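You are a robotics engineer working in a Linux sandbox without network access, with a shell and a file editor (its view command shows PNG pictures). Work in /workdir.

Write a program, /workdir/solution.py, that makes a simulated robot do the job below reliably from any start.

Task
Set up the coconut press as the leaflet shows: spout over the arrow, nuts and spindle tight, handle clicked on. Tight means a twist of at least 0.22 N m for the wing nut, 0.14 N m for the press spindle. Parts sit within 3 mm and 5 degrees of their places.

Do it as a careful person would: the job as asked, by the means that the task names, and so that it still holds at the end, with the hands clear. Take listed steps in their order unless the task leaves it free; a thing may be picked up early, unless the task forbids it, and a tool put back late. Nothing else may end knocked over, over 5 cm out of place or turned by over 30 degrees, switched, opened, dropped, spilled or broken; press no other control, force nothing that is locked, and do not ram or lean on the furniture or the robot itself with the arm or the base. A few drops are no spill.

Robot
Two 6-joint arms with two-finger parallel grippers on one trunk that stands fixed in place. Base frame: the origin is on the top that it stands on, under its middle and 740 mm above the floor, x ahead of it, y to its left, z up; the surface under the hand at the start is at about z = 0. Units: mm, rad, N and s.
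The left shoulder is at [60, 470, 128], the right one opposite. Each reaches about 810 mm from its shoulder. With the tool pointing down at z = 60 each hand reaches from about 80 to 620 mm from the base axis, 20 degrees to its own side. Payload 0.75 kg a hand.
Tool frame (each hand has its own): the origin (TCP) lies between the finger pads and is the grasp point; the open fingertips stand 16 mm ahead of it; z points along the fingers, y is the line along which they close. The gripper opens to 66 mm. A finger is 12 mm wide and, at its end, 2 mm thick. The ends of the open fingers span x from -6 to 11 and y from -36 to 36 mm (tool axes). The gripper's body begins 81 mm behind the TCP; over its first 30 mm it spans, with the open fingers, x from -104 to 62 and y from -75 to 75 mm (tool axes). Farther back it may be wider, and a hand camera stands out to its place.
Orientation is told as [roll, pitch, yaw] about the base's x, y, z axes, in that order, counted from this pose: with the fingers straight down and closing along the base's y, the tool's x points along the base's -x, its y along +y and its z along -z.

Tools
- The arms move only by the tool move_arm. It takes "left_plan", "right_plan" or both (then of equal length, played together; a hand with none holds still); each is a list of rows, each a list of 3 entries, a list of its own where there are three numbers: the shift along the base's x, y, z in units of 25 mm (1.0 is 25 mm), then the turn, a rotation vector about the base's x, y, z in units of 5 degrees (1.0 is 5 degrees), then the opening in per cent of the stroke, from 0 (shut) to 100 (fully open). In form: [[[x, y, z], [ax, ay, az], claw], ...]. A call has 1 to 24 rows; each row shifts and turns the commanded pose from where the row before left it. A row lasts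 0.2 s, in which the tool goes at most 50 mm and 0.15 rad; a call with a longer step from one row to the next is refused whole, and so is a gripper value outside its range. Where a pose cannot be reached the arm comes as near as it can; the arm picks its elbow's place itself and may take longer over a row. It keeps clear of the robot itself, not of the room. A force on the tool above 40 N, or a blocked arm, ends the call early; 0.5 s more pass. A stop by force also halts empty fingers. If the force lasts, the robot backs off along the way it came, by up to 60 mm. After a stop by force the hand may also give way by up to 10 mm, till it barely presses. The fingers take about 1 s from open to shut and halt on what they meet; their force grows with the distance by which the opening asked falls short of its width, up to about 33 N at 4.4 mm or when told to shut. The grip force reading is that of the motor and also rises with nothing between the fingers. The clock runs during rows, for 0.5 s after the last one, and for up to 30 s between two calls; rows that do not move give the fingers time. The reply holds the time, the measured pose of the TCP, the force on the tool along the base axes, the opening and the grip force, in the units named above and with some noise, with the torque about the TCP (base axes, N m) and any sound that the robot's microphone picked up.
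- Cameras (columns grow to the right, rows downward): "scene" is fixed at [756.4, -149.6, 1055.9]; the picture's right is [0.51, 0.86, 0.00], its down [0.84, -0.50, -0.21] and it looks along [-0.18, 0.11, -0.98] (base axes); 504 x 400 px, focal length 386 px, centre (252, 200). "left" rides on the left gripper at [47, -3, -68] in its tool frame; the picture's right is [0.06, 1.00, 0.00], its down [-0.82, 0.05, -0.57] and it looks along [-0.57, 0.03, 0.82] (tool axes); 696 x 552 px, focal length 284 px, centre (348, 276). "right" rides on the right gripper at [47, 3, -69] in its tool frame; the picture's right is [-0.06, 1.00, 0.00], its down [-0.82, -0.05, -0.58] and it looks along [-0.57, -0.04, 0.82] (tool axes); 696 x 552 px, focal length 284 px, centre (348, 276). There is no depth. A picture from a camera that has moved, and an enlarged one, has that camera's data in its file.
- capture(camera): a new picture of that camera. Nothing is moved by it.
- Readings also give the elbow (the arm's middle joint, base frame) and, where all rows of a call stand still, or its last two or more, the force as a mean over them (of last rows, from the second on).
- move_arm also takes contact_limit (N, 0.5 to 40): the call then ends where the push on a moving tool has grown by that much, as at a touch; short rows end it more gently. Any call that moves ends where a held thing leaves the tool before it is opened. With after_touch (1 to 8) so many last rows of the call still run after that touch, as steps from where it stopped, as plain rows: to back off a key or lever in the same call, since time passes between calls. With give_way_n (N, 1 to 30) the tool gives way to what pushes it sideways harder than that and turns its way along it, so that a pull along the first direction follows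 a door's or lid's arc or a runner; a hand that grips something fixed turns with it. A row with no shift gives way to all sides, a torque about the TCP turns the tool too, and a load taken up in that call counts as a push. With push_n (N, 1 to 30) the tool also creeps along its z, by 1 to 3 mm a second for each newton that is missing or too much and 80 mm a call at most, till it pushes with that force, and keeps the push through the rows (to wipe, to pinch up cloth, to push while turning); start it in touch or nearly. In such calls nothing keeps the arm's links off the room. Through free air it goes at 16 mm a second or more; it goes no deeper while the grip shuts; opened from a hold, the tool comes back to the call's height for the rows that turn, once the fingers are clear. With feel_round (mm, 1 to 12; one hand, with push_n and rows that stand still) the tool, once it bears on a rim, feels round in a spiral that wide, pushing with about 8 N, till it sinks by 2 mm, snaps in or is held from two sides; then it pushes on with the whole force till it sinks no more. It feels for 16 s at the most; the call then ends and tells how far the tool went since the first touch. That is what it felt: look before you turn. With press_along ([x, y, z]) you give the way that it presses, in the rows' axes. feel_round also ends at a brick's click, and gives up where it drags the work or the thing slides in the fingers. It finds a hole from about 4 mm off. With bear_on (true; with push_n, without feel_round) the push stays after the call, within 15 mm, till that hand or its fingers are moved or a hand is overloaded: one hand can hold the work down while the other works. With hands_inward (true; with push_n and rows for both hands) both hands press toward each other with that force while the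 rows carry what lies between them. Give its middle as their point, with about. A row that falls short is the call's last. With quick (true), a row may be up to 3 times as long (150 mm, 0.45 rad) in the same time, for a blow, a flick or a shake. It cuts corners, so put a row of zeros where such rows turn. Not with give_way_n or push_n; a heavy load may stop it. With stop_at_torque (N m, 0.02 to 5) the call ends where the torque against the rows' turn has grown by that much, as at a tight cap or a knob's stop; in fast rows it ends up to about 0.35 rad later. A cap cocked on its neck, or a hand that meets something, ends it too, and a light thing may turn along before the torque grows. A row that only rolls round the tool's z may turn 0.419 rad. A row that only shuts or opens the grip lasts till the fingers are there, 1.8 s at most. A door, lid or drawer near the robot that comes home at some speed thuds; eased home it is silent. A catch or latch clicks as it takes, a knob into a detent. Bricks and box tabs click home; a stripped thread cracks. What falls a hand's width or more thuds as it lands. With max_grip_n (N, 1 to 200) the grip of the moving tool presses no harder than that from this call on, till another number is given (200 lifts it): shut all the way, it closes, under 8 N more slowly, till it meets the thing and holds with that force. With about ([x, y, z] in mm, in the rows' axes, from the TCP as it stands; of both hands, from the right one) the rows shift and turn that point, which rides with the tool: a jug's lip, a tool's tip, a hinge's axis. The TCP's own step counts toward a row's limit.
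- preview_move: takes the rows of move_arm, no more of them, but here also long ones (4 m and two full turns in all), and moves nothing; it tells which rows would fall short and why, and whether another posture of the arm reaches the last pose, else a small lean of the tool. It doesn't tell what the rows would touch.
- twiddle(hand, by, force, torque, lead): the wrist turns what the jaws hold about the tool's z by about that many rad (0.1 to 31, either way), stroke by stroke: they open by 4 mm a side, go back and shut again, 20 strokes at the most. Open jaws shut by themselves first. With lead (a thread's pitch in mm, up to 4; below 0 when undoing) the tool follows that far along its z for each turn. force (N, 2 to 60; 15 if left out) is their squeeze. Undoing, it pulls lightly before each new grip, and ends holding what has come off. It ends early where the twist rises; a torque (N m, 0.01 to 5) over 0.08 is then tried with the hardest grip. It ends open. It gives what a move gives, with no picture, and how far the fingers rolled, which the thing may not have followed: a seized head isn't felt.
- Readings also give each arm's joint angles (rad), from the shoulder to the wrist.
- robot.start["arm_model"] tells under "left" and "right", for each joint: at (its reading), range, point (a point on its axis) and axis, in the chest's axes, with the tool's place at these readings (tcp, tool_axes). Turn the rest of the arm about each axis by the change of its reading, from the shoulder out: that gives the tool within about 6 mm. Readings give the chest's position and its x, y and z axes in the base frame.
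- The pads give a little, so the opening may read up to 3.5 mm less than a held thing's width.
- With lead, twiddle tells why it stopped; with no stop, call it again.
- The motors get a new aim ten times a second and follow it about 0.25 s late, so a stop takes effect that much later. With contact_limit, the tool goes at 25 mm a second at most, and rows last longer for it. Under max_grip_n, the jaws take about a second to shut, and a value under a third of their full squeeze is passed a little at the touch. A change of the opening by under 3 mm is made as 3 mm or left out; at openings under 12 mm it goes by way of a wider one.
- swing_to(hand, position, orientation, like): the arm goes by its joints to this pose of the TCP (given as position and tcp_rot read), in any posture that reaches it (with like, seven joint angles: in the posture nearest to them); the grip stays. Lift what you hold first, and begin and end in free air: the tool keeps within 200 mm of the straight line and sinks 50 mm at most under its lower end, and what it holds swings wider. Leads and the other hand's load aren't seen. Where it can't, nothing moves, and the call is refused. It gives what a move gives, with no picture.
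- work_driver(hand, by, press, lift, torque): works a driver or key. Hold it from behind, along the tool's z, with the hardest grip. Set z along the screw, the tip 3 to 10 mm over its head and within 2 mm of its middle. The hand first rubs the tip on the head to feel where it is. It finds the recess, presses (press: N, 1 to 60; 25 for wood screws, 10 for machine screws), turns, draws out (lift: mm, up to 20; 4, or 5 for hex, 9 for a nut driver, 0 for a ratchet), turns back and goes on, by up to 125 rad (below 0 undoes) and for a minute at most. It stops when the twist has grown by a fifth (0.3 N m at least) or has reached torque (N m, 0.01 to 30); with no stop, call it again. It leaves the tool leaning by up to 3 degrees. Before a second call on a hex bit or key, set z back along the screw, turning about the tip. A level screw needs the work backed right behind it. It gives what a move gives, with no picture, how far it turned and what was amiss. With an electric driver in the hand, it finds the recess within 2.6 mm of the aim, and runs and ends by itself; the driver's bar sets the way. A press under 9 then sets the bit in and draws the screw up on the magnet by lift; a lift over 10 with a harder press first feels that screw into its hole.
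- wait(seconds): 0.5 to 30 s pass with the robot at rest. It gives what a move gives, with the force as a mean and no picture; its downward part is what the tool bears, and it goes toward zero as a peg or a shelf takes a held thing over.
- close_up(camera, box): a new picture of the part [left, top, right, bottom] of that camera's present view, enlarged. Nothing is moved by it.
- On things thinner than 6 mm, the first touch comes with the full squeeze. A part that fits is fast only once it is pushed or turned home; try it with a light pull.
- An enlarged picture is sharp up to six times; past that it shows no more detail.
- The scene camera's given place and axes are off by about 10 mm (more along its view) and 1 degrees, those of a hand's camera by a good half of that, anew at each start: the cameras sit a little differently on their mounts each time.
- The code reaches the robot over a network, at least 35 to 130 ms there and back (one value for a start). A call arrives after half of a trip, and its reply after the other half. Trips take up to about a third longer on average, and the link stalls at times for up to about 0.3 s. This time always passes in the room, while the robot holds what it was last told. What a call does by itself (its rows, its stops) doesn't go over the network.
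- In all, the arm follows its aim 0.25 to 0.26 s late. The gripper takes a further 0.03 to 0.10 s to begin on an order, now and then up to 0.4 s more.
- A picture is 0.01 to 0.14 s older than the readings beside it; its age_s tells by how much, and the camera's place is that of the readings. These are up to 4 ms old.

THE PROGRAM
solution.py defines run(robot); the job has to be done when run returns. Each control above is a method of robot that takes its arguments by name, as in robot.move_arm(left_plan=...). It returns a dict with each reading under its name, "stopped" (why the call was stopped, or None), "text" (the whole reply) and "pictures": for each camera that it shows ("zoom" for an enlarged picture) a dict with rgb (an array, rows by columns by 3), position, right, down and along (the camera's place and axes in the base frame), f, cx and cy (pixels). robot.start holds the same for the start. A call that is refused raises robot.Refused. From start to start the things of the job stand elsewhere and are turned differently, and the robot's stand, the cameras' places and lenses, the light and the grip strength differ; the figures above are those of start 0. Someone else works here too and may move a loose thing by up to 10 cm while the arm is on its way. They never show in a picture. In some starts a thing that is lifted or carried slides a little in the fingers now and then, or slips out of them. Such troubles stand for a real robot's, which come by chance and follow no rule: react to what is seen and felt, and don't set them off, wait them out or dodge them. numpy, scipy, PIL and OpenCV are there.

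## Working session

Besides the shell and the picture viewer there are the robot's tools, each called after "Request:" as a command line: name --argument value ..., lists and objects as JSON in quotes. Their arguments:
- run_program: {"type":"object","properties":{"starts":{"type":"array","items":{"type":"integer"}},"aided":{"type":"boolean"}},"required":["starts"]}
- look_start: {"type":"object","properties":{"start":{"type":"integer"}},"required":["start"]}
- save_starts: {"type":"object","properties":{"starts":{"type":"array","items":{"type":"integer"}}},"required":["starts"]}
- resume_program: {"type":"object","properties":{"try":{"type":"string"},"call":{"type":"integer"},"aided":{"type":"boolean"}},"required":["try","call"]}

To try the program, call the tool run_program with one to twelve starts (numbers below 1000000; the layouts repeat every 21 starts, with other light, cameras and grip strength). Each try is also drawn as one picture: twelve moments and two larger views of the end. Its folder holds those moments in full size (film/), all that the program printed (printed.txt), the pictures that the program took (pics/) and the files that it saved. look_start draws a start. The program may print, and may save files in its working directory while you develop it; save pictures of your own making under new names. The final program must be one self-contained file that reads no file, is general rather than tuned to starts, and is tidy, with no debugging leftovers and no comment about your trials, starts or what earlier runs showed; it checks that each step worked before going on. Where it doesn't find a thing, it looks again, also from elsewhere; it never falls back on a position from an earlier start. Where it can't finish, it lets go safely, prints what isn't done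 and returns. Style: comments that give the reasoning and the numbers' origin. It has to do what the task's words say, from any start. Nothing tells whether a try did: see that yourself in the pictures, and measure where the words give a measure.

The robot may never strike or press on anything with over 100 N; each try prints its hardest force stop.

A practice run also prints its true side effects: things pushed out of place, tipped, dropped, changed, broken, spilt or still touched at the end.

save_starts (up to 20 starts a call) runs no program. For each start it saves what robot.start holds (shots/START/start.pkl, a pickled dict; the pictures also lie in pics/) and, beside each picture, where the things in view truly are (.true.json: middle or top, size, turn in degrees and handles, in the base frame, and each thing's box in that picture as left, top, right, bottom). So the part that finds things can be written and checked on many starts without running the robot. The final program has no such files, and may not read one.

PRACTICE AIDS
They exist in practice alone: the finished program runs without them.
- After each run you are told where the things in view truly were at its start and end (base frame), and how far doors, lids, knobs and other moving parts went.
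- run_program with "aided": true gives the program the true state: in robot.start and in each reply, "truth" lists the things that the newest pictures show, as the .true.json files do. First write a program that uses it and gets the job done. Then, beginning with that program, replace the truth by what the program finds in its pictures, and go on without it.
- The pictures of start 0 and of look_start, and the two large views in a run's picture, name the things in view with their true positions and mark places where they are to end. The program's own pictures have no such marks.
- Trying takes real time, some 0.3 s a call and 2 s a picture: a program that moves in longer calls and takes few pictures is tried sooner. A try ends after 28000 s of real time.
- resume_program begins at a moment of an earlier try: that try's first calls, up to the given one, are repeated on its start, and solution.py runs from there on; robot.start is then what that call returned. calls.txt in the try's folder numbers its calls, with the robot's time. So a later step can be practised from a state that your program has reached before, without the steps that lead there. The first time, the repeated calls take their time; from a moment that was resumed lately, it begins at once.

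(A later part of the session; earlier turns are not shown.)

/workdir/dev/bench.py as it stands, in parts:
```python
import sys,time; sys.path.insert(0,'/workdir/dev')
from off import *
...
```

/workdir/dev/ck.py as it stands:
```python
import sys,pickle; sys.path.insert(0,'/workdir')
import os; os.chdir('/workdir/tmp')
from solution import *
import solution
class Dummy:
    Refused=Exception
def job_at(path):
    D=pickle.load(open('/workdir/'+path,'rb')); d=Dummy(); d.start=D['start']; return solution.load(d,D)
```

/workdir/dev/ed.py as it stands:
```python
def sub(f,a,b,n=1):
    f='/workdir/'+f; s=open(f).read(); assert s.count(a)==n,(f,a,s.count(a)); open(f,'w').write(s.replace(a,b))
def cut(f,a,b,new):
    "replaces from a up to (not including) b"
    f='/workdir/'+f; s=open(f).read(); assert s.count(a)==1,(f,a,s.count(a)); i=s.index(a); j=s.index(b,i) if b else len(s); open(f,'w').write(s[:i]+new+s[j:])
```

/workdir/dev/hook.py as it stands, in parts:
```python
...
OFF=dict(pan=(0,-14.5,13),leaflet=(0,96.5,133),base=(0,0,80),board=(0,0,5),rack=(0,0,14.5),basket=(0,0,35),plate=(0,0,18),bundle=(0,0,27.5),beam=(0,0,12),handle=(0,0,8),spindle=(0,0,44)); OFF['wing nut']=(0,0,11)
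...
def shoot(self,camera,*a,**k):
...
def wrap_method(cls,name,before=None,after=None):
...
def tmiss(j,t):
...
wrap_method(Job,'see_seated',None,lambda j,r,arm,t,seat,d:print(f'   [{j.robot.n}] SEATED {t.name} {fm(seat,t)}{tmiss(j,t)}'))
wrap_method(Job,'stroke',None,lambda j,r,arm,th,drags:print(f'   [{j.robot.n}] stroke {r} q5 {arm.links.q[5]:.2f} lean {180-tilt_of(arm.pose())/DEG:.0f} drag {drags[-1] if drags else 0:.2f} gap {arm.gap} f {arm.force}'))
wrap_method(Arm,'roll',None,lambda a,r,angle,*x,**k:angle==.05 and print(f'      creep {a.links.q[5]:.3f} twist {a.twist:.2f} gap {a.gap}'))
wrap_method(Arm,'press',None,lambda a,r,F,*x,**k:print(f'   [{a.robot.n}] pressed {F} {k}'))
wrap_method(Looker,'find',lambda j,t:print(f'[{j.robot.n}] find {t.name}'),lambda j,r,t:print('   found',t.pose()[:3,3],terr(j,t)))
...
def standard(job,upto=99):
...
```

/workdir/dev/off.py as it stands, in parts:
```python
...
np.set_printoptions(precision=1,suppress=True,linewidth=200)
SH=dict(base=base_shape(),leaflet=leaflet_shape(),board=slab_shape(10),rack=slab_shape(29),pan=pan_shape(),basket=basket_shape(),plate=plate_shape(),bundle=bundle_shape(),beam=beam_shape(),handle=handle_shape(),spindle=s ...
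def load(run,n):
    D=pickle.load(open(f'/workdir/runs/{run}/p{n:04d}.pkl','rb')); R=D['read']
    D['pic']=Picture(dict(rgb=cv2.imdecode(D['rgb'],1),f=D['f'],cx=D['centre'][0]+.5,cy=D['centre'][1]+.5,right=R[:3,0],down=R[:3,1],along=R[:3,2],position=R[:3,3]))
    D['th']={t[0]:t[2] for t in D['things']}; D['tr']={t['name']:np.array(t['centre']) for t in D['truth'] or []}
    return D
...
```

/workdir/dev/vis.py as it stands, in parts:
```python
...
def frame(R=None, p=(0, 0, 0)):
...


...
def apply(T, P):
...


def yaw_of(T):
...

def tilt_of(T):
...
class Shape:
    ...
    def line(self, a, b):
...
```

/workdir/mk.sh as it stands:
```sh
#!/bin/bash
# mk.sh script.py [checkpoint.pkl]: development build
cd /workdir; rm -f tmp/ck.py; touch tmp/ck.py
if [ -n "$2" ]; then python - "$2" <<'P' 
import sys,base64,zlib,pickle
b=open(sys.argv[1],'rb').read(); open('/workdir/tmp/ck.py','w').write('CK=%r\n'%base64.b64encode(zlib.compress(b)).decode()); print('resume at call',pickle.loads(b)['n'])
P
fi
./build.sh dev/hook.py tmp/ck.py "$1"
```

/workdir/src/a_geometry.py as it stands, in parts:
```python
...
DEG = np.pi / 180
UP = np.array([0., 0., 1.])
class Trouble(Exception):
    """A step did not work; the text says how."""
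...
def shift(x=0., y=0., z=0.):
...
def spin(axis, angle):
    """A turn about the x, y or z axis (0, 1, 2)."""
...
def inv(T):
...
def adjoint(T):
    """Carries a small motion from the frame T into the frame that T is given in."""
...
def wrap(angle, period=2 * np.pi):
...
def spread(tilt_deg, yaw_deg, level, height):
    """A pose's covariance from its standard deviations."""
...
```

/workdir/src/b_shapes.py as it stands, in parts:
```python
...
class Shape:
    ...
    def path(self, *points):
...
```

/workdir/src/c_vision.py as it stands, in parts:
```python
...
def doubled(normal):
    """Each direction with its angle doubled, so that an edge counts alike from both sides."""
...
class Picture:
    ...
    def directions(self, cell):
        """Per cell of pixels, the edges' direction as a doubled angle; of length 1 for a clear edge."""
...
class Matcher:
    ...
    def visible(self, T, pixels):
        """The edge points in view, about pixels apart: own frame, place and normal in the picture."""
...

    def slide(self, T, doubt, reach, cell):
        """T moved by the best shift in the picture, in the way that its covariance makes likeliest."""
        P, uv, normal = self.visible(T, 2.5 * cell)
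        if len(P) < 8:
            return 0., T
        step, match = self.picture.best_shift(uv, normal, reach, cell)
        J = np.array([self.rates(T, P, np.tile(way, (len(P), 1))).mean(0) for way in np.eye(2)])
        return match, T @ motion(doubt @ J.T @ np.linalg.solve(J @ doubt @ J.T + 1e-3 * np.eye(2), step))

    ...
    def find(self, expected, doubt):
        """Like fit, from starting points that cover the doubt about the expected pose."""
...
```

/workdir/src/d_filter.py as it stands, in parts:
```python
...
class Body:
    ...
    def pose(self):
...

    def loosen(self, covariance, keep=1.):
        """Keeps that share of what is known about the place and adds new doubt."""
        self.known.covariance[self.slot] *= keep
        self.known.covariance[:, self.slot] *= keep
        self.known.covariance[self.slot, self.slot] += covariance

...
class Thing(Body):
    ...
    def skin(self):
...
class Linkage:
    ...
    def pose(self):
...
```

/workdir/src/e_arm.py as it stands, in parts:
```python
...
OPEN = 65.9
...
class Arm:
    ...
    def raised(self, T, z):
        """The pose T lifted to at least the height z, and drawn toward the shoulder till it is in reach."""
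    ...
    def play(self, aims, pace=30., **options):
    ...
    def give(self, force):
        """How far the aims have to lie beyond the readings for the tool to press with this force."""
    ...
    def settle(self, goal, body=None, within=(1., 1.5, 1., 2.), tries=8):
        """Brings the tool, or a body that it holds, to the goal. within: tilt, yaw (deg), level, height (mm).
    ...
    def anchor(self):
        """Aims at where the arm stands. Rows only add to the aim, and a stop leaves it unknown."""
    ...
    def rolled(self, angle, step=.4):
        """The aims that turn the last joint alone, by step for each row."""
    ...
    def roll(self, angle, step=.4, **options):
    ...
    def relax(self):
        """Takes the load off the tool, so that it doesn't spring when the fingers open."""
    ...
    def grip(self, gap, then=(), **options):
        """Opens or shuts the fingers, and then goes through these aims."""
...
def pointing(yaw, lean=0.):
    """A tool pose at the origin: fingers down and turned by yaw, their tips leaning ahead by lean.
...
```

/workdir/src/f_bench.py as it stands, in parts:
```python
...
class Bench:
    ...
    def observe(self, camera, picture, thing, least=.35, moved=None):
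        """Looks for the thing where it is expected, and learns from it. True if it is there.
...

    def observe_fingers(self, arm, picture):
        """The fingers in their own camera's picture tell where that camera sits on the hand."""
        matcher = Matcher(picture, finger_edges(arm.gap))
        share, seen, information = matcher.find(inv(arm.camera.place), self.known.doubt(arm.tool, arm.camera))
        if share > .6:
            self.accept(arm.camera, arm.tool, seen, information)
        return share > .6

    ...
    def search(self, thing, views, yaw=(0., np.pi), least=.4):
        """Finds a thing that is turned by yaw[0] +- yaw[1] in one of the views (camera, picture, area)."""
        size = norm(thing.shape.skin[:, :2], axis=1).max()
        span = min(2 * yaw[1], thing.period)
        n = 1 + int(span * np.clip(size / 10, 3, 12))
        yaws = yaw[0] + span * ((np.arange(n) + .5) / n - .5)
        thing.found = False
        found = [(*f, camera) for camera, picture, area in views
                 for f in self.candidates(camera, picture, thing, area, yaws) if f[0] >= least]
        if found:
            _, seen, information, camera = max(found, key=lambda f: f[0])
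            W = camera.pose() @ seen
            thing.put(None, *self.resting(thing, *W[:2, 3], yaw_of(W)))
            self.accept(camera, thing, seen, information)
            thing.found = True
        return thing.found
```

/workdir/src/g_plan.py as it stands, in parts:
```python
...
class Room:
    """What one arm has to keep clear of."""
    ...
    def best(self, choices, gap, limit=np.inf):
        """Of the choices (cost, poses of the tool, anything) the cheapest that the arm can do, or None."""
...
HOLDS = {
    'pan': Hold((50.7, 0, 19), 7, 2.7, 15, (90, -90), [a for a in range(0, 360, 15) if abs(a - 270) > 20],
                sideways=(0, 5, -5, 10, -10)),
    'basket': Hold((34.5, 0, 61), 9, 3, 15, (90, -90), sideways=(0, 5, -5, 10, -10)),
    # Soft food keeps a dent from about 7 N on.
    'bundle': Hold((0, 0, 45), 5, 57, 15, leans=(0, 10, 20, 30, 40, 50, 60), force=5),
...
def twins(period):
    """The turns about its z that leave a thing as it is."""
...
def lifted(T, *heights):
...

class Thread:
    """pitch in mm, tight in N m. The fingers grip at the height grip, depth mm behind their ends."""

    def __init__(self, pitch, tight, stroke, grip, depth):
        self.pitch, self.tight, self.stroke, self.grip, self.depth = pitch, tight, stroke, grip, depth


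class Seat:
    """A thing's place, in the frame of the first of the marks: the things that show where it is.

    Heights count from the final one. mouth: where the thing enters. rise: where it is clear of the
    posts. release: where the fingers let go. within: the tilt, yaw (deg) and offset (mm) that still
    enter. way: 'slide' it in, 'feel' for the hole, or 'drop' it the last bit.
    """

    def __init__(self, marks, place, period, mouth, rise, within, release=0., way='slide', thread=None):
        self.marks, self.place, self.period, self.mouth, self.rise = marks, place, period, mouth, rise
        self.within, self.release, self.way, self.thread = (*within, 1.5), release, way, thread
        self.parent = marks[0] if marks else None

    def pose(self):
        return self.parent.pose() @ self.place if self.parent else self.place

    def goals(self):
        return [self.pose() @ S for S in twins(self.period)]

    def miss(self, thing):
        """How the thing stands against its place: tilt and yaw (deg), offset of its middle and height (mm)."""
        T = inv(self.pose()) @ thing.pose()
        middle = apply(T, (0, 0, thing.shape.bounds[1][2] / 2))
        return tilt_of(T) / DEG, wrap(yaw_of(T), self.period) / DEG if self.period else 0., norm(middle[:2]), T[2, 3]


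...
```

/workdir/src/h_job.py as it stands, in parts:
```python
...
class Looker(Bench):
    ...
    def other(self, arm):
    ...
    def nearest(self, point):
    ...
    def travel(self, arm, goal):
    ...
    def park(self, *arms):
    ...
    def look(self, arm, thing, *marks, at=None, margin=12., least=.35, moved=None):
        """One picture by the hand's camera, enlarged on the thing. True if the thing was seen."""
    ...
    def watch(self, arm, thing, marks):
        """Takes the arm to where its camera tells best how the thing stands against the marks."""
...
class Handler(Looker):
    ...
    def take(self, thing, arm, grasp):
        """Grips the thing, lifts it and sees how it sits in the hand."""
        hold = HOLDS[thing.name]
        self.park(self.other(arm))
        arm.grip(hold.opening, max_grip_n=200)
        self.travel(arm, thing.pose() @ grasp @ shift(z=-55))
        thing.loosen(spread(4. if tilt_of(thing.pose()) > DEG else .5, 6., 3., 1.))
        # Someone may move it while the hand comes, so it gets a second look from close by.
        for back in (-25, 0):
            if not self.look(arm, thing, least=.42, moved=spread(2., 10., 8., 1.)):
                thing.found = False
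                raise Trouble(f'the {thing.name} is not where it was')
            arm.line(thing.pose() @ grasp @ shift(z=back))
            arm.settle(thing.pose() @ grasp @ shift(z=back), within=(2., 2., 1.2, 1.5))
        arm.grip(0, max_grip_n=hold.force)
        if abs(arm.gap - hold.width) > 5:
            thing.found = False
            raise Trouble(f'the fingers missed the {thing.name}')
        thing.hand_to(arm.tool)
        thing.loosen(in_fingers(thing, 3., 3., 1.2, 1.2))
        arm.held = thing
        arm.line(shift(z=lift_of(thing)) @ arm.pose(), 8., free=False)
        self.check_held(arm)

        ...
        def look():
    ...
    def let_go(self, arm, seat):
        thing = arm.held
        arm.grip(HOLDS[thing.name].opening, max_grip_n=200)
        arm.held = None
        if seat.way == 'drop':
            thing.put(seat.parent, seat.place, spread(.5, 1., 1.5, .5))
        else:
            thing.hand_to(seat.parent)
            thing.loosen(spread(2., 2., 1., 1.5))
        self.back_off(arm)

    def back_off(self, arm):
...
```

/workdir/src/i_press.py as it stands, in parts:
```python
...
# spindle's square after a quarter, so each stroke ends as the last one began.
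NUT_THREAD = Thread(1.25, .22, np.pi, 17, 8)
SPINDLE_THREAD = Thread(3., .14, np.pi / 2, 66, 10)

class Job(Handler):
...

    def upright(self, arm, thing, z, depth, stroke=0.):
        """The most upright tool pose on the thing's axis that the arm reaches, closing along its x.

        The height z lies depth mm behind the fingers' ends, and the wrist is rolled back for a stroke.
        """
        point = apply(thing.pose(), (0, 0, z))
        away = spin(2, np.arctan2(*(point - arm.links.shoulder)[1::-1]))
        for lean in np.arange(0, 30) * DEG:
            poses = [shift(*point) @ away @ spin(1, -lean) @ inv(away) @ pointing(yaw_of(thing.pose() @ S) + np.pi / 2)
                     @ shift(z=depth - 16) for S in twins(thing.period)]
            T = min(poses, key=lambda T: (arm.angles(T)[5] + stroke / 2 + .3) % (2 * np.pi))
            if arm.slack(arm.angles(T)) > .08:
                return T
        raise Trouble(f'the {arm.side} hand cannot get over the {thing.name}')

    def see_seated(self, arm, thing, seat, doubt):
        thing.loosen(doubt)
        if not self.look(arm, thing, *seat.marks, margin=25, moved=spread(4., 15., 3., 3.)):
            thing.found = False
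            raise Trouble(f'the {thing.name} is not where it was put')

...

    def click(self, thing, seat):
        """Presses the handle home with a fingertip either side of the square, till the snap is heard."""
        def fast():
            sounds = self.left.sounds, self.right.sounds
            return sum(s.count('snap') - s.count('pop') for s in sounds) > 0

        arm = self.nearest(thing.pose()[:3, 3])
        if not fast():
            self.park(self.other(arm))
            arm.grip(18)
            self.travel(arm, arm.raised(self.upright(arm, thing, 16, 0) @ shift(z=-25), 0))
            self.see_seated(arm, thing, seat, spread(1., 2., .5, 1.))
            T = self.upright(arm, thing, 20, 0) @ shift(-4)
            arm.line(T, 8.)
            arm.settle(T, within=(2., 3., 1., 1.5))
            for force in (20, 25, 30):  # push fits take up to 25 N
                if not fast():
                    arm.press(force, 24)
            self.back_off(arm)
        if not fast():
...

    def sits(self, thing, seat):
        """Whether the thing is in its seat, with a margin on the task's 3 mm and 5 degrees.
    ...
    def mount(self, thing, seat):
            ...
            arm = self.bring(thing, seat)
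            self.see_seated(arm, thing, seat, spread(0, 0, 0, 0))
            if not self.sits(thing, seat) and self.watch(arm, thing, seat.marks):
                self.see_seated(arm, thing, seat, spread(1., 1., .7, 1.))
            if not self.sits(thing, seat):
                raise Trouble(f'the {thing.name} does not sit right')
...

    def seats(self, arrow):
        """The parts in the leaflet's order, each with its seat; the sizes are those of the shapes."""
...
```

```bash
cd /workdir && grep -v sees runs/036_start7/printed.txt | cut -c1-130 | head -90
```

```text
[121] take bundle right lean 20/0 at [ 449.1 -185.5   10. ]
   gap 55.4 4.9
TRY 3 [1. 0. 0.]  TRUE rel [ 1.  1. 50.] yaw 45.0 tilt 0
  touch [-10.4   1.3  56.1] [0.8 0.1 3.3]
  press [-10.4   1.3  56. ] [ 0.   0.7 11.3]
     0 [-10.4   1.3  56. ] [-2.6  0.5 10.3]
     1 [-8.4  0.1 56.2] [-4.8 -2.   4.5]
     2 [ 2.7 -5.7 56. ] [-4.6 -0.4  7.2]
  AFTER tilt 0.0 yaw 0.0 off 14.2 h 0.0 xy [ -6.6 -12.5]  TRUE rel [14. -6. 50.] yaw 45.0 tilt 0
TRY 3 [0. 1. 0.]  TRUE rel [14. -6. 50.] yaw 45.0 tilt 0
  touch [ 13.5 -16.4  56.3] [2.5 2.5 4.6]
  press [ 13.3 -16.6  56.2] [3.1 3.3 6.2]
     0 [ 13.1 -16.3  56.2] [3.3 1.3 5.3]
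     1 [ 11.7 -14.8  56.1] [3.5 0.6 6.3]
     2 [  7.4 -11.3  56.3] [3.1 0.6 4.1]
  AFTER tilt 0.0 yaw 0.0 off 9.7 h 0.1 xy [-2.2 -9.4]  TRUE rel [ 9.  0. 50.] yaw 44.0 tilt 0
TRY 5 [-1.  0.  0.]  TRUE rel [ 9.  0. 50.] yaw 45.0 tilt 0
  touch [22.7  1.4 56.5] [ 0.9 -1.1  3.7]
  press [22.6  0.8 56.1] [ 0.4 -0.9  9.5]
     0 [22.3  1.1 56.1] [2.6 0.2 9.5]
     1 [21.6  1.5 56.1] [ 4.9  0.9 11.8]
     2 [18.8  2.7 55.9] [ 4.2 -2.6 11.9]
     3 [11.   7.  56.1] [ 5.  -1.7 10.2]
  AFTER tilt 0.0 yaw 0.0 off 5.1 h 0.1 xy [5.  1.1]  TRUE rel [-3.  6. 50.] yaw 46.0 tilt 0
TRY 5 [ 0. -1.  0.]  TRUE rel [-3.  5. 50.] yaw 45.0 tilt 0
  touch [-0.8 18.2 56.6] [-1.  -2.1  3.2]
  press [-0.8 18.2 56.3] [-0.3  0.4  9.5]
     0 [-0.7 18.1 56.3] [-0.6  2.1  9.6]
     1 [-0.6 17.9 56.3] [-0.5  5.5 12.2]
     2 [ 1.  15.5 56.3] [-0.3  7.5 10.7]
     3 [ 2.7 11.7 56.2] [-3.   3.5 11.1]
  AFTER tilt 0.0 yaw 0.0 off 0.4 h 0.1 xy [ 0.2 -0.4]  TRUE rel [ 1.  0. 50.] yaw 45.0 tilt 0
TRY 8 [1. 0. 0.]  TRUE rel [ 1.  0. 50.] yaw 45.0 tilt 0
  touch [-11.4   0.5  56.1] [-2.1 -2.2  3.6]
  press [-11.6   0.4  56. ] [ 0.3  3.  10.6]
     0 [-11.4   0.1  55.9] [-2.1  2.7 13.3]
     1 [-11.   -0.3  56. ] [-6.  -0.3 11.4]
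     2 [-5.5 -2.7 56. ] [-3.7  1.3 11.7]
  AFTER tilt 0.1 yaw 0.0 off 7.0 h 0.2 xy [-3.1 -6.3]  TRUE rel [ 7. -3. 50.] yaw 46.0 tilt 0
TRY 8 [0. 1. 0.]  TRUE rel [ 7. -3. 50.] yaw 46.0 tilt 0
  touch [  6.6 -13.3  56.2] [ 0.1 -0.5  4.9]
  press [  6.4 -13.6  56. ] [ 1.   1.6 11.5]
     0 [  6.3 -13.5  56. ] [ 1.   0.1 10.3]
     1 [  6.2 -13.1  56. ] [ 1.4 -2.4 11.9]
     2 [  4.9 -11.9  55.8] [ 3.3 -2.5 12.1]
     3 [  4.5 -11.6  55.9] [ 2.2 -5.6 12.3]
     4 [ 1.  -8.4 55.9] [ 2.1 -5.3 11.5]
  AFTER tilt 0.1 yaw 0.0 off 2.5 h 0.2 xy [ 1.3 -2.2]  TRUE rel [ 2.  2. 50.] yaw 46.0 tilt 0
```

```bash
cd /workdir
cat > tmp/e.py <<'E'
import sys; sys.path.insert(0,'/workdir/dev')
from ed import *
sub('src/c_vision.py','''    def slide(self, T, doubt, reach, cell):''','''    def match(self, T):
        """How well the picture's edges run along the outline at T; 1 at best."""
        _, uv, normal = self.visible(T, 3)
        at = np.vstack([uv / 2, (0, 0)]).astype(np.float32)  # remap refuses an empty list
        found = cv2.remap(self.picture.directions(2), at[None], None, cv2.INTER_LINEAR)[0, :-1]
        return (found * doubled(normal)).sum() / (len(uv) + 10)

    def slide(self, T, doubt, reach, cell):''')
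sub('src/d_filter.py','''    def loosen(self, covariance, keep=1.):''','''    def move(self, M):
        """Moves the body by M, given in its own frame."""
        change = np.eye(len(self.known.covariance))
        change[self.slot, self.slot] = adjoint(inv(M))
        self.known.covariance = change @ self.known.covariance @ change.T
        self.place = self.place @ M

    def loosen(self, covariance, keep=1.):''')
sub('src/f_bench.py','''    def observe_fingers(self, arm, picture):''','''    def observe_turn(self, camera, picture, thing):
        """Tries every turn about its axis, since most edges of a pan, a nut or the spindle fit at any."""
        if thing in (self.pan, self.spindle, *self.nuts):
            matcher, seen = self.matcher(camera, picture, thing), inv(camera.pose()) @ thing.pose()
            turns = np.arange(0, thing.period, (2 if thing is self.pan else 5) * DEG)
            matches = [matcher.match(seen @ spin(2, turn)) for turn in turns]
            if max(matches) > matches[0] + .015:
                thing.move(spin(2, turns[np.argmax(matches)]))
                thing.loosen(spread(0, 3., 0, 0))
                self.observe(camera, picture, thing)

    def observe_fingers(self, arm, picture):''')
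sub('src/f_bench.py','''            thing.found = True
        return thing.found''','''            self.observe_turn(camera, picture, thing)
            thing.found = True
        return thing.found''')
sub('src/f_bench.py','''        found = [(*f, camera) for camera''','''        found = [(*f, camera, picture) for camera''')
sub('src/f_bench.py','''            _, seen, information, camera = max(''','''            _, seen, information, camera, picture = max(''')
E
python tmp/e.py; ./mk.sh dev/r0.py; cat > tmp/a.py <<'E'
import sys; sys.path.insert(0,'/workdir/dev')
from off import *
import re
np.set_printoptions(precision=3)
def scan(run,n,name,period,step,k=0,nxt=None):
    D=load(run,n); fs=sorted(glob.glob(f'/workdir/runs/{run}/p0*.pkl')); N=pickle.load(open(fs[fs.index(f'/workdir/runs/{run}/p{n:04d}.pkl')+1],'rb'))
    W=[t[2] for t in N['things'] if t[0]==name][k]; D['things']=N['things']
    m=matcher(D,name); T=inv(D['campose'])@W; T=m.find(T,spread(.5,.1,2,1))[1]; t0=time.time()
    turns=np.arange(0,period,step); s=np.array([m.match(T@spin(2,a*DEG)) for a in turns]); k=s.argmax(); far=np.abs(wrap(turns-turns[k],period))>12
    print(run,n,name,'at0 %.3f best %d %.3f second %d %.3f'%(s[0],turns[k],s[k],turns[far][s[far].argmax()],s[far].max()),'%.1fs'%(time.time()-t0))
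scan('034_start6',88,'pan',360,2)
for run in '033_start0 033_start2 033_start3 033_start5 034_start4 034_start6 034_start7 034_start8 034_start9 034_start11 034_start13'.split():
    txt=open(f'/workdir/runs/{run}/printed.txt').read()
    scan(run,int(re.findall(r'\[(\d+)\] SEATED pan',txt)[0]),'pan',360,2)
    l=re.findall(r'\[(\d+)\] SEATED spindle',txt)
    if l: scan(run,int(l[-1]),'spindle',90,5)
scan('034_start6',494,'wing nut',180,5,1);scan('034_start6',465,'wing nut',180,5,1)
E
OMP_NUM_THREADS=1 python tmp/a.py
```

```text
2029 solution.py
034_start6 88 pan at0 0.726 best 58 0.768 second 2 0.727 0.7s
033_start0 144 pan at0 0.715 best 0 0.715 second 60 0.709 1.2s
033_start2 139 pan at0 0.744 best 0 0.744 second 60 0.736 1.2s
033_start3 173 pan at0 0.709 best 0 0.709 second 60 0.703 1.2s
033_start3 706 spindle at0 0.575 best 0 0.575 second 15 0.378 0.1s
033_start5 160 pan at0 0.719 best 0 0.719 second 300 0.717 1.2s
034_start4 111 pan at0 0.709 best 0 0.709 second 60 0.704 1.1s
034_start4 590 spindle at0 0.620 best 0 0.620 second 75 0.411 0.1s
034_start6 127 pan at0 0.710 best 60 0.754 second 300 0.729 1.2s
034_start7 119 pan at0 0.750 best 0 0.750 second 60 0.747 1.2s
034_start7 615 spindle at0 0.619 best 0 0.619 second 15 0.399 0.1s
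034_start8 110 pan at0 0.719 best 0 0.719 second 300 0.715 1.1s
034_start8 619 spindle at0 0.657 best 0 0.657 second 75 0.424 0.1s
034_start9 123 pan at0 0.702 best 0 0.702 second 60 0.692 1.2s
034_start9 628 spindle at0 0.606 best 0 0.606 second 15 0.386 0.1s
034_start11 146 pan at0 0.722 best 0 0.722 second 60 0.713 1.2s
034_start11 784 spindle at0 0.611 best 0 0.611 second 75 0.365 0.1s
034_start13 138 pan at0 0.750 best 0 0.750 second 60 0.745 1.2s
034_start13 653 spindle at0 0.629 best 0 0.629 second 75 0.374 0.1s
034_start6 494 wing nut at0 0.335 best 95 0.785 second 80 0.406 0.1s
034_start6 465 wing nut at0 0.799 best 0 0.799 second 160 0.412 0.1s
```

```bash
cd /workdir && cat > tmp/e.py <<'E'
import sys; sys.path.insert(0,'/workdir/dev')
from ed import *
cut('src/g_plan.py','class Thread:','class Seat:','''class Thread:
    """pitch in mm, tight in N m. To run it down the fingers grip at the height grip.

    lock: the height, turn and gap at which they bear on it without relying on friction.
    """

    def __init__(self, pitch, tight, stroke, grip, lock):
        self.pitch, self.tight, self.stroke, self.grip, self.lock = pitch, tight, stroke, grip, lock


''')
sub('src/i_press.py','''NUT_THREAD = Thread(1.25, .22, np.pi, 17, 8)
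SPINDLE_THREAD = Thread(3., .14, np.pi / 2, 66, 10)''','''NUT_THREAD = Thread(1.25, .22, np.pi, 17, (17, 60 * DEG, 24))  # the fingers' edges push the wings, like a fork
SPINDLE_THREAD = Thread(3., .14, np.pi / 2, 64, (84, 0, 0))  # the pads clamp the square''')
sub('src/i_press.py','''    def upright(self, arm, thing, z, depth, stroke=0.):
        """The most upright tool pose on the thing's axis that the arm reaches, closing along its x.
''','''    def upright(self, arm, thing, z, depth=8., stroke=0., turn=0.):
        """The most upright tool pose on the thing's axis that the arm reaches, closing at turn from its x.
''')
sub('src/i_press.py','''            poses = [shift(*point) @ away @ spin(1, -lean) @ inv(away) @ pointing(yaw_of(thing.pose() @ S) + np.pi / 2)
                     @ shift(z=depth - 16) for S in twins(thing.period)]''','''            poses = [shift(*point) @ away @ spin(1, -lean) @ inv(away) @ S
                     @ pointing(yaw_of(thing.pose()) + np.pi / 2 + turn) @ shift(z=depth - 16)
                     for S in twins(thing.period)]''')
cut('src/i_press.py','    def see_seated(','    def click(','''    def see_seated(self, camera, thing, seat, doubt):
        """Sees how the thing stands against its seat; doubt: how it may have moved since the last look."""
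        thing.loosen(doubt)
        picture = self.shoot(camera, thing.skin(), 25)
        self.observe_turn(camera, picture, thing)
        if not self.observe(camera, picture, thing, moved=spread(4., 15., 3., 3.)):
            thing.found = False
            raise Trouble(f'the {thing.name} is not where it was put')
        self.observe_turn(camera, picture, thing)
        for mark in seat.marks:
            self.observe(camera, picture, mark, least=.5)

    def centre(self, arm, thing, seat):
        """The bundle bounces aside as it lands; shut fingertips on its top drag it back to the middle."""
        for _ in range(4):
            way = (seat.pose()[:3, 3] - apply(thing.pose(), (0, 0, 55))) * (1, 1, 0)
            if norm(way) < 1.6:
                return
            top = shift(*apply(seat.pose(), (0, 0, 55)) - way)
            poses = [(abs(lean - 20) / 40, top @ pointing(yaw * DEG, lean * DEG) @ shift(-8.8, 0, -16))
                     for yaw in range(0, 360, 15) for lean in (10, 20, 30)]
            best = Room(self, arm, {thing: None}).best([(cost, lifted(T, 0, 45), T) for cost, T in poses], 0)
            if not best:
                raise Trouble('the fingers cannot get at the bundle')
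            T = best[1]
            self.travel(arm, shift(z=45) @ T)
            arm.grip(0)
            arm.line(shift(z=6) @ T, 8.)
            arm.settle(shift(z=4) @ T, within=(2., 3., 2., 1.5))
            arm.line(shift(z=-4) @ T, 3., free=False)  # the soft arm then presses with about 2 N
            goal, lead = arm.pose()[:3, 3] + way, .5 * way
            for _ in range(10):
                miss = (goal - arm.pose()[:3, 3]) * (1, 1, 0)
                if norm(miss) < .7:
                    break
                lead += .5 * miss
                arm.line(shift(*lead - 4 * UP) @ T, 3., free=False)
            arm.relax()
            arm.line(shift(z=45) @ arm.pose(), 8., free=False)
            arm.grip(OPEN)
            thing.move(shift(*way @ thing.pose()[:3, :3]))
            self.see_seated(arm.camera, thing, seat, spread(0, 0, 3., 0))

    def tighten(self, arm, thing, thread, drag):
        """Turns on in small steps till the twist is there. False if it isn't within a third of a turn.

        The reading holds the wrist's friction (drag), which wanders by up to 0.07 N m; hence 0.12 are added.
        """
        z, turn, gap = thread.lock
        T = self.upright(arm, thing, z, stroke=2., turn=turn) @ shift(-3)
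        arm.line(T, 8.)
        arm.settle(T, within=(1.5, 3., 1., 1.2))
        arm.grip(gap)
        for _ in range(40):
            arm.roll(.05)
            if arm.twist - drag > thread.tight + .12:
                arm.relax()
                return True
        return False

    def screw(self, thing, seat):
        """Runs the thing down, stroke by stroke, till it binds on its seat, and tightens it."""
        thread, width, drags = seat.thread, HOLDS[thing.name].width, [.1]
        arm = self.nearest(thing.pose()[:3, 3])
        self.park(self.other(arm))
        arm.grip(width + 9, max_grip_n=200)
        self.travel(arm, arm.raised(self.upright(arm, thing, thread.grip, stroke=thread.stroke) @ shift(z=-30), 0))
        arm.anchor()
        bound = False
        for stroke in range(int(seat.release / thread.pitch * 2 * np.pi / thread.stroke) + 8):
            if stroke < 2 or stroke % 4 == 0 or bound:
                self.see_seated(arm.camera, thing, seat, spread(1., 4., .5, 1.))
            low = seat.miss(thing)[3] < 2  # any higher, it is the fingers that bind
            if bound and low:
                tight = self.tighten(arm, thing, thread, np.median(drags))
                arm.grip(width + 9)
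                self.see_seated(arm.camera, thing, seat, spread(1., 8., .5, 1.))
                if tight:
                    return self.back_off(arm)
            T = self.upright(arm, thing, thread.grip, stroke=thread.stroke)
            if stroke == 0 or bound:
                arm.line(T, 8.)
            arm.settle(T, within=(1.5, 3., 1.2, 1.5))
            arm.grip(width - 8)
            if abs(arm.gap - width) > 4:
                raise Trouble(f'the fingers missed the {thing.name}')
            if seat.miss(thing)[3] > seat.release - 1:  # a light push starts the thread
                arm.play([arm.links.q + arm.sag + arm.give(-4 * UP)])
            start = arm.links.q[5]
            bound = not arm.roll(thread.stroke / 2 - arm.aim[5], .25, stop_at_torque=.6 * thread.tight if low else .18)
            drags += [] if bound else [arm.twist]
            turned = arm.links.q[5] - start
            thing.move(spin(2, -turned) @ shift(z=-thread.pitch * turned / (2 * np.pi)))
            arm.grip(width + 9, then=() if bound else arm.rolled(-thread.stroke))
        raise Trouble(f'the {thing.name} does not come tight')

''')
sub('src/i_press.py','self.see_seated(arm, thing, seat, spread(1., 2., .5, 1.))','self.see_seated(arm.camera, thing, seat, spread(1., 2., .5, 1.))')
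sub('src/i_press.py','''            self.see_seated(arm, thing, seat, spread(0, 0, 0, 0))
            if not self.sits(thing, seat) and self.watch(arm, thing, seat.marks):
                self.see_seated(arm, thing, seat, spread(1., 1., .7, 1.))
''','''            self.see_seated(arm.camera, thing, seat, spread(0, 0, 0, 0))
            if thing is self.bundle:
                self.centre(arm, thing, seat)
            if not self.sits(thing, seat) and self.watch(arm, thing, seat.marks):
                self.see_seated(arm.camera, thing, seat, spread(1., 1., .7, 1.))
            if thing is self.pan:  # its wall hides the spout from the hand's camera
                self.park(arm)
                self.see_seated(self.scene, thing, seat, spread(0, 0, 0, 0))
''')
sub('src/h_job.py','spread(.5, 1., 1.5, .5))','spread(.2, 1., 3., .5))')
sub('src/h_job.py','''        self.travel(arm, thing.pose() @ grasp @ shift(z=-55))''','''        self.travel(arm, arm.raised(thing.pose() @ grasp @ shift(z=-55), 0))''')
sub('src/h_job.py','''            arm.line(thing.pose() @ grasp @ shift(z=back))
            arm.settle(thing.pose() @ grasp @ shift(z=back), within=(2., 2., 1.2, 1.5))''','''            T = thing.pose() @ grasp @ shift(z=back)
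            arm.line(T)
            arm.settle(T, within=(2., 2., 1.2, 1.5))''')
cut('dev/hook.py',"wrap_method(Job,'stroke'","wrap_method(Arm,'press'","""wrap_method(Job,'tighten',lambda j,arm,t,th,drag:print(f'   [{j.robot.n}] tighten drag {drag:.2f}:',end=''),lambda j,r,arm,*a:print(f' -> {r} lean {180-tilt_of(arm.pose())/DEG:.0f}'))
wrap_method(Arm,'roll',None,lambda a,r,angle,*x,**k:print(f' {a.twist:.2f}/{a.gap}',end='') if angle==.05 else (not r or VERBOSE) and print(f'   stroke {r} q5 {a.links.q[5]:.2f} twist {a.twist:.2f} gap {a.gap}'))
""")
E
python tmp/e.py
cat > dev/r11.py <<'E'

def script(j):
    standard(j,3)
    t,seat=j.seats(j.arrow)[2]; arm=min(j.arms,key=lambda a:norm((a.pose()-t.pose())[:3,3])); place=seat.place
    for a in range(0,360,60):
        print('PUSH OFF',a); seat.place=place@shift(3.5*np.cos(a*DEG),3.5*np.sin(a*DEG)); j.centre(arm,t,seat)
        print('CENTRE'); seat.place=place; j.centre(arm,t,seat); print('   basket',tmiss(j,j.basket),'pan',tmiss(j,j.pan))
E
./mk.sh dev/r11.py runs/034_start7/ck_2basket.pkl
```

```text
resume at call 149
2087 solution.py
```

Request:
resume_program --try "034_start7" --call 149 --aided true

```text
start 7: the program ran to its end; ended at 770 s after 415 calls; force stops 0; side effects: none; picture: runs/037_start7/film.png
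truly, at the start (base frame, mm): coconut press base middle [535.0, 72.0, 80.0], turned 89.0 degrees; drip pan middle [628.0, -186.0, 23.0], turned 34.0 degrees; pierced basket middle [479.0, -275.0, 45.0], turned -79.0 degrees; grated coconut bundle middle [454.0, -183.0, 38.0], turned 90.0 degrees; pressing plate middle [588.0, -340.0, 28.0], turned 140.0 degrees; cross beam middle [636.0, 310.0, 41.0], turned 89.0 degrees; wing nut middle [555.0, 247.0, 40.0], turned 89.0 degrees; wing nut middle [557.0, 322.0, 40.0], turned 89.0 degrees; press spindle middle [478.0, 394.0, 49.0], turned 89.0 degrees; red press handle middle [456.0, 285.0, 37.0], turned 89.0 degrees; coconut press leaflet middle [182.0, 39.0, 133.0], turned 96.0 degrees; press parts board middle [540.0, -243.0, 5.0], turned 90.0 degrees
truly, at the end (base frame, mm): coconut press base middle [354.0, 27.0, 80.0], turned 97.0 degrees; drip pan middle [370.0, 29.0, 31.0], turned 96.0 degrees; pierced basket middle [355.0, 25.0, 57.0], turned 4.0 degrees; grated coconut bundle middle [356.0, 25.0, 50.0], turned 94.0 degrees; pressing plate middle [588.0, -340.0, 28.0], turned 140.0 degrees; cross beam middle [636.0, 310.0, 41.0], turned 89.0 degrees; wing nut middle [555.0, 247.0, 40.0], turned 89.0 degrees; wing nut middle [557.0, 322.0, 40.0], turned 89.0 degrees; press spindle middle [478.0, 394.0, 49.0], turned 89.0 degrees; red press handle middle [456.0, 285.0, 37.0], turned 89.0 degrees; coconut press leaflet middle [182.0, 39.0, 133.0], turned 96.0 degrees; press parts board middle [540.0, -243.0, 5.0], turned 90.0 degrees; press parts rack middle [537.0, 333.0, 15.0], turned 89.0 degrees
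 50.] yaw -3.0 tilt 0
CENTRE
   [460] left sees bundle 0.57 n132 moved [-2.   0.4 -0.1] [-3.  -2.3 -0.6] err [-5.6  1.3 -0.5] yaw 0.0 tilt 2.1/0
   [460] left sees basket 0.84 n327 moved [ 0.1 -0.1  0. ] [-1.3 -1.   0.3] err [-5.2  1.1 -0.2] yaw 0.0 tilt 0.1/0
   [460] SEATED bundle tilt 2.1 yaw 0.0 off 3.3 h 0.4 xy [-4.2 -0.3] TRUE rel [ 2. -5. 50.] yaw -3.0 tilt 0
   [475] left sees bundle 0.55 n123 moved [-0.8  0.  -0.1] [-2.1 -1.  -1.1] err [-6.1  0.7 -0.6] yaw 0.0 tilt 2.1/0
   [475] left sees basket 0.84 n326 moved [ 0.1 -0.1  0. ] [-1.3 -1.   0.2] err [-5.2  1.  -0.2] yaw 0.0 tilt 0.1/0
   [475] SEATED bundle tilt 2.1 yaw 0.0 off 2.8 h 0.4 xy [-3.7  0.1] TRUE rel [ 2. -4. 50.] yaw -3.0 tilt 0
   [493] left sees bundle 0.56 n128 moved [-2.   0.6 -0.5] [-2.3 -2.1 -0.8] err [-5.7  0.9 -0.6] yaw 0.0 tilt 2.1/0
   [493] left sees basket 0.84 n325 moved [ 0.1 -0.1  0. ] [-1.2 -1.   0.3] err [-5.1  1.  -0.2] yaw 0.0 tilt 0.1/0
   [493] SEATED bundle tilt 2.1 yaw 0.0 off 2.6 h 0.4 xy [-3.6 -0.2] TRUE rel [ 2. -4. 50.] yaw -2.0 tilt 0
   [505] left sees bundle 0.57 n128 moved [-0.3 -0.2  0. ] [-1.7 -0.6 -1.3] err [-5.2  0.9 -0.6] yaw 0.0 tilt 2.1/0
   [505] left sees basket 0.84 n323 moved [ 0.1 -0.1  0. ] [-1.2 -0.9  0.3] err [-5.1  0.9 -0.2] yaw 0.0 tilt 0.1/0
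   [505] SEATED bundle tilt 2.2 yaw 0.0 off 2.5 h 0.4 xy [-3.5  0.3] TRUE rel [ 1. -4. 50.] yaw -3.0 tilt 0
   basket  TRUE rel [ 1. -2. 57.] yaw -93.0 tilt 0 pan  TRUE rel [15.  1. 31.] yaw -1.0 tilt 0
PUSH OFF 300
   [525] left sees bundle 0.55 n116 moved [-1.9  2.8 -2.3] [-4.3 -0.7  0.6] err [-5.   0.7 -0.6] yaw 0.0 tilt 2.2/0
   [525] left sees basket 0.86 n328 moved [ 0.1  0.  -0. ] [-1.2 -1.1  0.2] err [-5.1  0.9 -0.2] yaw 0.0 tilt 0.1/0
   [525] SEATED bundle tilt 2.2 yaw 0.0 off 2.9 h 0.4 xy [-3.8  1.1] TRUE rel [ 3. -2. 50.] yaw -4.0 tilt 0
   [545] left sees bundle 0.54 n112 moved [-2.1  1.  -0.7] [-2.5 -1.2 -1.1] err [-5.8  0.9 -0.6] yaw 0.0 tilt 2.2/0
   [545] left sees basket 0.86 n325 moved [ 0.  0. -0.] [-1.2 -1.   0.2] err [-5.   0.8 -0.2] yaw 0.0 tilt 0.1/0
   [545] SEATED bundle tilt 2.2 yaw 0.0 off 2.6 h 0.4 xy [-3.6  0.5] TRUE rel [ 4. -2. 50.] yaw -4.0 tilt 0
CENTRE
   [564] left sees bundle 0.59 n112 moved [-0.4  2.4  1. ] [-2.1 -1.8  0.5] err [-5.4  0.1 -0.6] yaw 0.0 tilt 2.2/0
   [564] SEATED bundle tilt 2.2 yaw 0.0 off 1.6 h 0.5 xy [-2.3 -0.7] TRUE rel [ 2. -2. 50.] yaw -3.0 tilt 0
   basket  TRUE rel [ 1. -2. 57.] yaw -93.0 tilt 0 pan  TRUE rel [16.  2. 31.] yaw -1.0 tilt 0
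```

```bash
cd /workdir && grep -v sees runs/037_start7/printed.txt | cut -c1-150 | head -60
```

```text
[151] take bundle right lean 20/0 at [ 449.1 -185.4   10. ]
   gap 55.3 6.7
   [172] r tilt 0.7 yaw 0.0 off 5.9 h 148.3 xy [-1.6 -5.8] f [4.5 7.2 1.4]
   [175] r tilt 0.1 yaw 0.0 off 1.3 h 74.6 xy [ 0.6 -1.1] f [1.6 4.5 0.7]
   [180] r tilt 0.5 yaw 0.0 off 1.2 h 43.2 xy [-1.2 -0.4] f [0.4 0.  0.3]
   [186] r tilt 0.3 yaw 0.0 off 1.0 h 36.7 xy [-0.9 -0.2] f [ 3.   2.5 -0.2]
   [191] r tilt 0.5 yaw 0.0 off 0.9 h 37.0 xy [-0.1 -0.7] f [-0.8 -0.4 -1.7]
   [194] SEATED bundle tilt 0.0 yaw 0.0 off 2.9 h 0.3 xy [2.2 2. ] TRUE rel [-2.  3. 50.] yaw -3.0 tilt 0
   [213] SEATED bundle tilt 0.0 yaw 0.0 off 1.5 h 0.3 xy [1.3 0.9] TRUE rel [-1.  2. 50.] yaw -2.0 tilt 0
== 3bundle done at call 213, sim 333s real 124s
ALL DONE
PUSH OFF 0
   [238] SEATED bundle tilt 0.0 yaw 0.0 off 0.5 h 0.4 xy [0.3 0.5] TRUE rel [-1.  4. 50.] yaw -2.0 tilt 0
CENTRE
   [250] SEATED bundle tilt 0.0 yaw 0.0 off 2.7 h 0.6 xy [ 2.7 -0.5] TRUE rel [ 0.  2. 50.] yaw -3.0 tilt 0
   [260] SEATED bundle tilt 0.0 yaw 0.0 off 1.3 h 0.7 xy [1.3 0.4] TRUE rel [ 0.  1. 50.] yaw -3.0 tilt 0
   basket  TRUE rel [ 0.  0. 57.] yaw -93.0 tilt 0 pan  TRUE rel [15.  2. 31.] yaw -1.0 tilt 0
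PUSH OFF 60
   [279] SEATED bundle tilt 2.3 yaw 0.0 off 1.1 h 0.7 xy [-1.5 -0.3] TRUE rel [-1.  1. 50.] yaw -2.0 tilt 0
   [298] SEATED bundle tilt 3.5 yaw 0.0 off 1.8 h 0.7 xy [-3.3  0.4] TRUE rel [-2.  0. 50.] yaw -2.0 tilt 0
CENTRE
   [312] SEATED bundle tilt 3.0 yaw 0.0 off 1.4 h 1.1 xy [-1.8  1.9] TRUE rel [-1. -1. 50.] yaw -2.0 tilt 0
   basket  TRUE rel [ 0.  0. 57.] yaw -93.0 tilt 0 pan  TRUE rel [15.  2. 31.] yaw -1.0 tilt 0
PUSH OFF 120
   [331] SEATED bundle tilt 2.5 yaw 0.0 off 1.1 h 0.7 xy [-1.9 -0.1] TRUE rel [-1. -4. 50.] yaw -1.0 tilt 0
CENTRE
   [351] SEATED bundle tilt 2.3 yaw 0.0 off 3.3 h 0.5 xy [-4.3  0.6] TRUE rel [ 1. -5. 50.] yaw -2.0 tilt 0
   [369] SEATED bundle tilt 2.2 yaw 0.0 off 2.3 h 0.4 xy [-3.3  0.7] TRUE rel [ 1. -4. 50.] yaw -2.0 tilt 0
   basket  TRUE rel [ 0. -1. 57.] yaw -92.0 tilt 0 pan  TRUE rel [15.  2. 31.] yaw -1.0 tilt 0
PUSH OFF 180
   [388] SEATED bundle tilt 2.1 yaw 0.0 off 1.2 h 0.6 xy [-2.1  0.2] TRUE rel [ 1. -6. 50.] yaw -2.0 tilt 0
CENTRE
   [399] SEATED bundle tilt 2.1 yaw 0.0 off 3.5 h 0.5 xy [-4.3  0.9] TRUE rel [ 1. -5. 50.] yaw -2.0 tilt 0
   [411] SEATED bundle tilt 2.1 yaw 0.0 off 3.1 h 0.5 xy [-4.  1.] TRUE rel [ 1. -5. 50.] yaw -2.0 tilt 0
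   [425] SEATED bundle tilt 2.1 yaw 0.0 off 2.6 h 0.5 xy [-3.4  1.1] TRUE rel [ 1. -4. 50.] yaw -2.0 tilt 0
   basket  TRUE rel [ 1. -2. 57.] yaw -93.0 tilt 0 pan  TRUE rel [16.  1. 31.] yaw -1.0 tilt 0
PUSH OFF 240
   [447] SEATED bundle tilt 2.1 yaw 0.0 off 2.3 h 0.4 xy [-2.8  1.6] TRUE rel [ 3. -5. 50.] yaw -3.0 tilt 0
CENTRE
   [460] SEATED bundle tilt 2.1 yaw 0.0 off 3.3 h 0.4 xy [-4.2 -0.3] TRUE rel [ 2. -5. 50.] yaw -3.0 tilt 0
   [475] SEATED bundle tilt 2.1 yaw 0.0 off 2.8 h 0.4 xy [-3.7  0.1] TRUE rel [ 2. -4. 50.] yaw -3.0 tilt 0
   [493] SEATED bundle tilt 2.1 yaw 0.0 off 2.6 h 0.4 xy [-3.6 -0.2] TRUE rel [ 2. -4. 50.] yaw -2.0 tilt 0
   [505] SEATED bundle tilt 2.2 yaw 0.0 off 2.5 h 0.4 xy [-3.5  0.3] TRUE rel [ 1. -4. 50.] yaw -3.0 tilt 0
   basket  TRUE rel [ 1. -2. 57.] yaw -93.0 tilt 0 pan  TRUE rel [15.  1. 31.] yaw -1.0 tilt 0
PUSH OFF 300
   [525] SEATED bundle tilt 2.2 yaw 0.0 off 2.9 h 0.4 xy [-3.8  1.1] TRUE rel [ 3. -2. 50.] yaw -4.0 tilt 0
   [545] SEATED bundle tilt 2.2 yaw 0.0 off 2.6 h 0.4 xy [-3.6  0.5] TRUE rel [ 4. -2. 50.] yaw -4.0 tilt 0
CENTRE
   [564] SEATED bundle tilt 2.2 yaw 0.0 off 1.6 h 0.5 xy [-2.3 -0.7] TRUE rel [ 2. -2. 50.] yaw -3.0 tilt 0
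   basket  TRUE rel [ 1. -2. 57.] yaw -93.0 tilt 0 pan  TRUE rel [16.  2. 31.] yaw -1.0 tilt 0
```

```bash
cd /workdir && awk '($1>=196 && $1<=213) || ($1>=400 && $1<=425)' runs/037_start7/trace.txt | sed 's/tq \[[^]]*\]//' | cut -c1-130
```

```text
196 right rows 1 p [351.5  35.5 139.9] f [-3.5 -5.3 -1. ]  gap 0.0 25.5
197 right rows 7 p [349.7  38.1 103.5] f [-0.1  0.1  1. ]  gap 0.0 26.3
198 right rows 1 p [351.3  36.   99.4] f [2.  3.3 0.2]  gap 0.0 25.5
199 right rows 6 p [352.   36.6  96.8] f [-4.  -3.9  8.2]  gap 0.0 25.7
200 right rows 2 p [351.8  36.1  96.5] f [0.3 0.5 6.6]  gap 0.0 25.7
201 right rows 1 p [351.8  36.1  96.5] f [-3.1 -1.7  5.4]  gap 0.0 25.6
202 right rows 1 p [351.9  36.   96.5] f [-4.1 -2.1  5.4]  gap 0.0 25.7
203 right rows 1 p [352.   35.9  96.5] f [-2.9 -0.4  6.3]  gap 0.0 25.6
204 right rows 1 p [352.2  35.8  96.5] f [-2.5 -1.1  5.3]  gap 0.0 26.5
205 right rows 1 p [352.3  35.5  97. ] f [-2.5  0.2  7.1]  gap 0.0 26.1
206 right rows 1 p [352.6  35.4  97. ] f [-4.9 -2.2  5.6]  gap 0.0 26.1
207 right rows 1 p [353.2  35.3  96.9] f [-5.1 -1.7  4.4]  gap 0.0 26.1
208 right rows 1 p [353.2  35.3  96.8] f [-3.9 -1.7  5.7]  gap 0.0 25.8
209 right rows 1 p [353.6  35.2  96.9] f [-4.  -2.8  6.4]  gap 0.0 25.8
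210 right rows 1 p [353.4  35.2  97. ] f [-0.7  0.1  0.4]  gap 0.0 25.7
211 right rows 9 p [352.8  33.9 139. ] f [ 0.  -0.5 -2.7]  gap 0.0 25.9
212 right rows 1 p [353.6  34.5 142.4] f [ 1.9  3.  -0.7]  gap 65.9 0.0
400 left rows 1 p [357.7  15.5 135.5] f [-2.   3.4 -0.7]  gap 65.9 0.0
401 left rows 1 p [357.6  14.5 135.5] f [-2.7  4.5 -1.1]  gap 65.9 0.0
402 left rows 1 p [357.1  14.1 135. ] f [-2.   4.2 -0.9]  gap 0.0 22.9
403 left rows 7 p [358.8  13.5  99.9] f [ 0.1 -0.1  1.1]  gap 0.0 23.5
404 left rows 1 p [358.6  14.9  94.6] f [ 2.9 -3.3 -0.6]  gap 0.0 23.1
405 left rows 1 p [358.2  14.4  93.1] f [ 3.6 -3.3  2.5]  gap 0.0 23.6
406 left rows 3 p [358.   14.9  93.3] f [ 2.9 -5.1  2.8]  gap 0.0 23.0
407 left rows 5 p [358.1  16.3  93.3] f [-2.1 -1.1  6.7]  gap 0.0 23.0
408 left rows 1 p [358.2  16.3  93.5] f [ 0.9  0.2 -0.4]  gap 0.0 22.9
409 left rows 9 p [356.6  16.  137.4] f [ 0.2 -0.9 -1.4]  gap 0.0 22.9
410 left rows 1 p [357.6  15.  142.6] f [ 3.  -5.3 -1.4]  gap 65.9 0.0
412 left rows 1 p [357.7  16.1 135.7] f [-2.4  5.2 -1.2]  gap 65.9 0.1
413 left rows 1 p [357.2  15.8 135.7] f [-2.3  4.5 -1.8]  gap 0.0 25.6
414 left rows 7 p [358.9  14.6  98.9] f [ 0.4 -1.3  0.5]  gap 0.0 25.6
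415 left rows 1 p [357.6  14.6  96.9] f [ 1.7 -4.   0.5]  gap 0.0 25.4
416 left rows 6 p [357.5  14.   93.3] f [-1.6  0.7  6.9]  gap 0.0 25.7
417 left rows 3 p [357.5  14.   93.3] f [ 1.2 -3.   7.5]  gap 0.0 25.5
418 left rows 3 p [357.4  15.   93.4] f [ 1.9 -6.   2.7]  gap 0.0 25.6
419 left rows 3 p [357.7  15.2  93.3] f [-1.  -1.8  6.4]  gap 0.0 25.8
420 left rows 2 p [357.7  15.   93.1] f [ 1.8 -6.3  9.8]  gap 0.0 25.9
421 left rows 1 p [357.5  15.5  93.3] f [ 2.2 -5.9  8.3]  gap 0.0 25.6
422 left rows 1 p [357.4  15.3  93.3] f [ 1.1 -0.9  1.9]  gap 0.0 25.8
423 left rows 9 p [355.3  15.9 137. ] f [ 0.3 -0.5 -2. ]  gap 0.0 25.4
424 left rows 1 p [355.7  16.2 137. ] f [-0.1  0.5 -2.7]  gap 65.5 0.0
```

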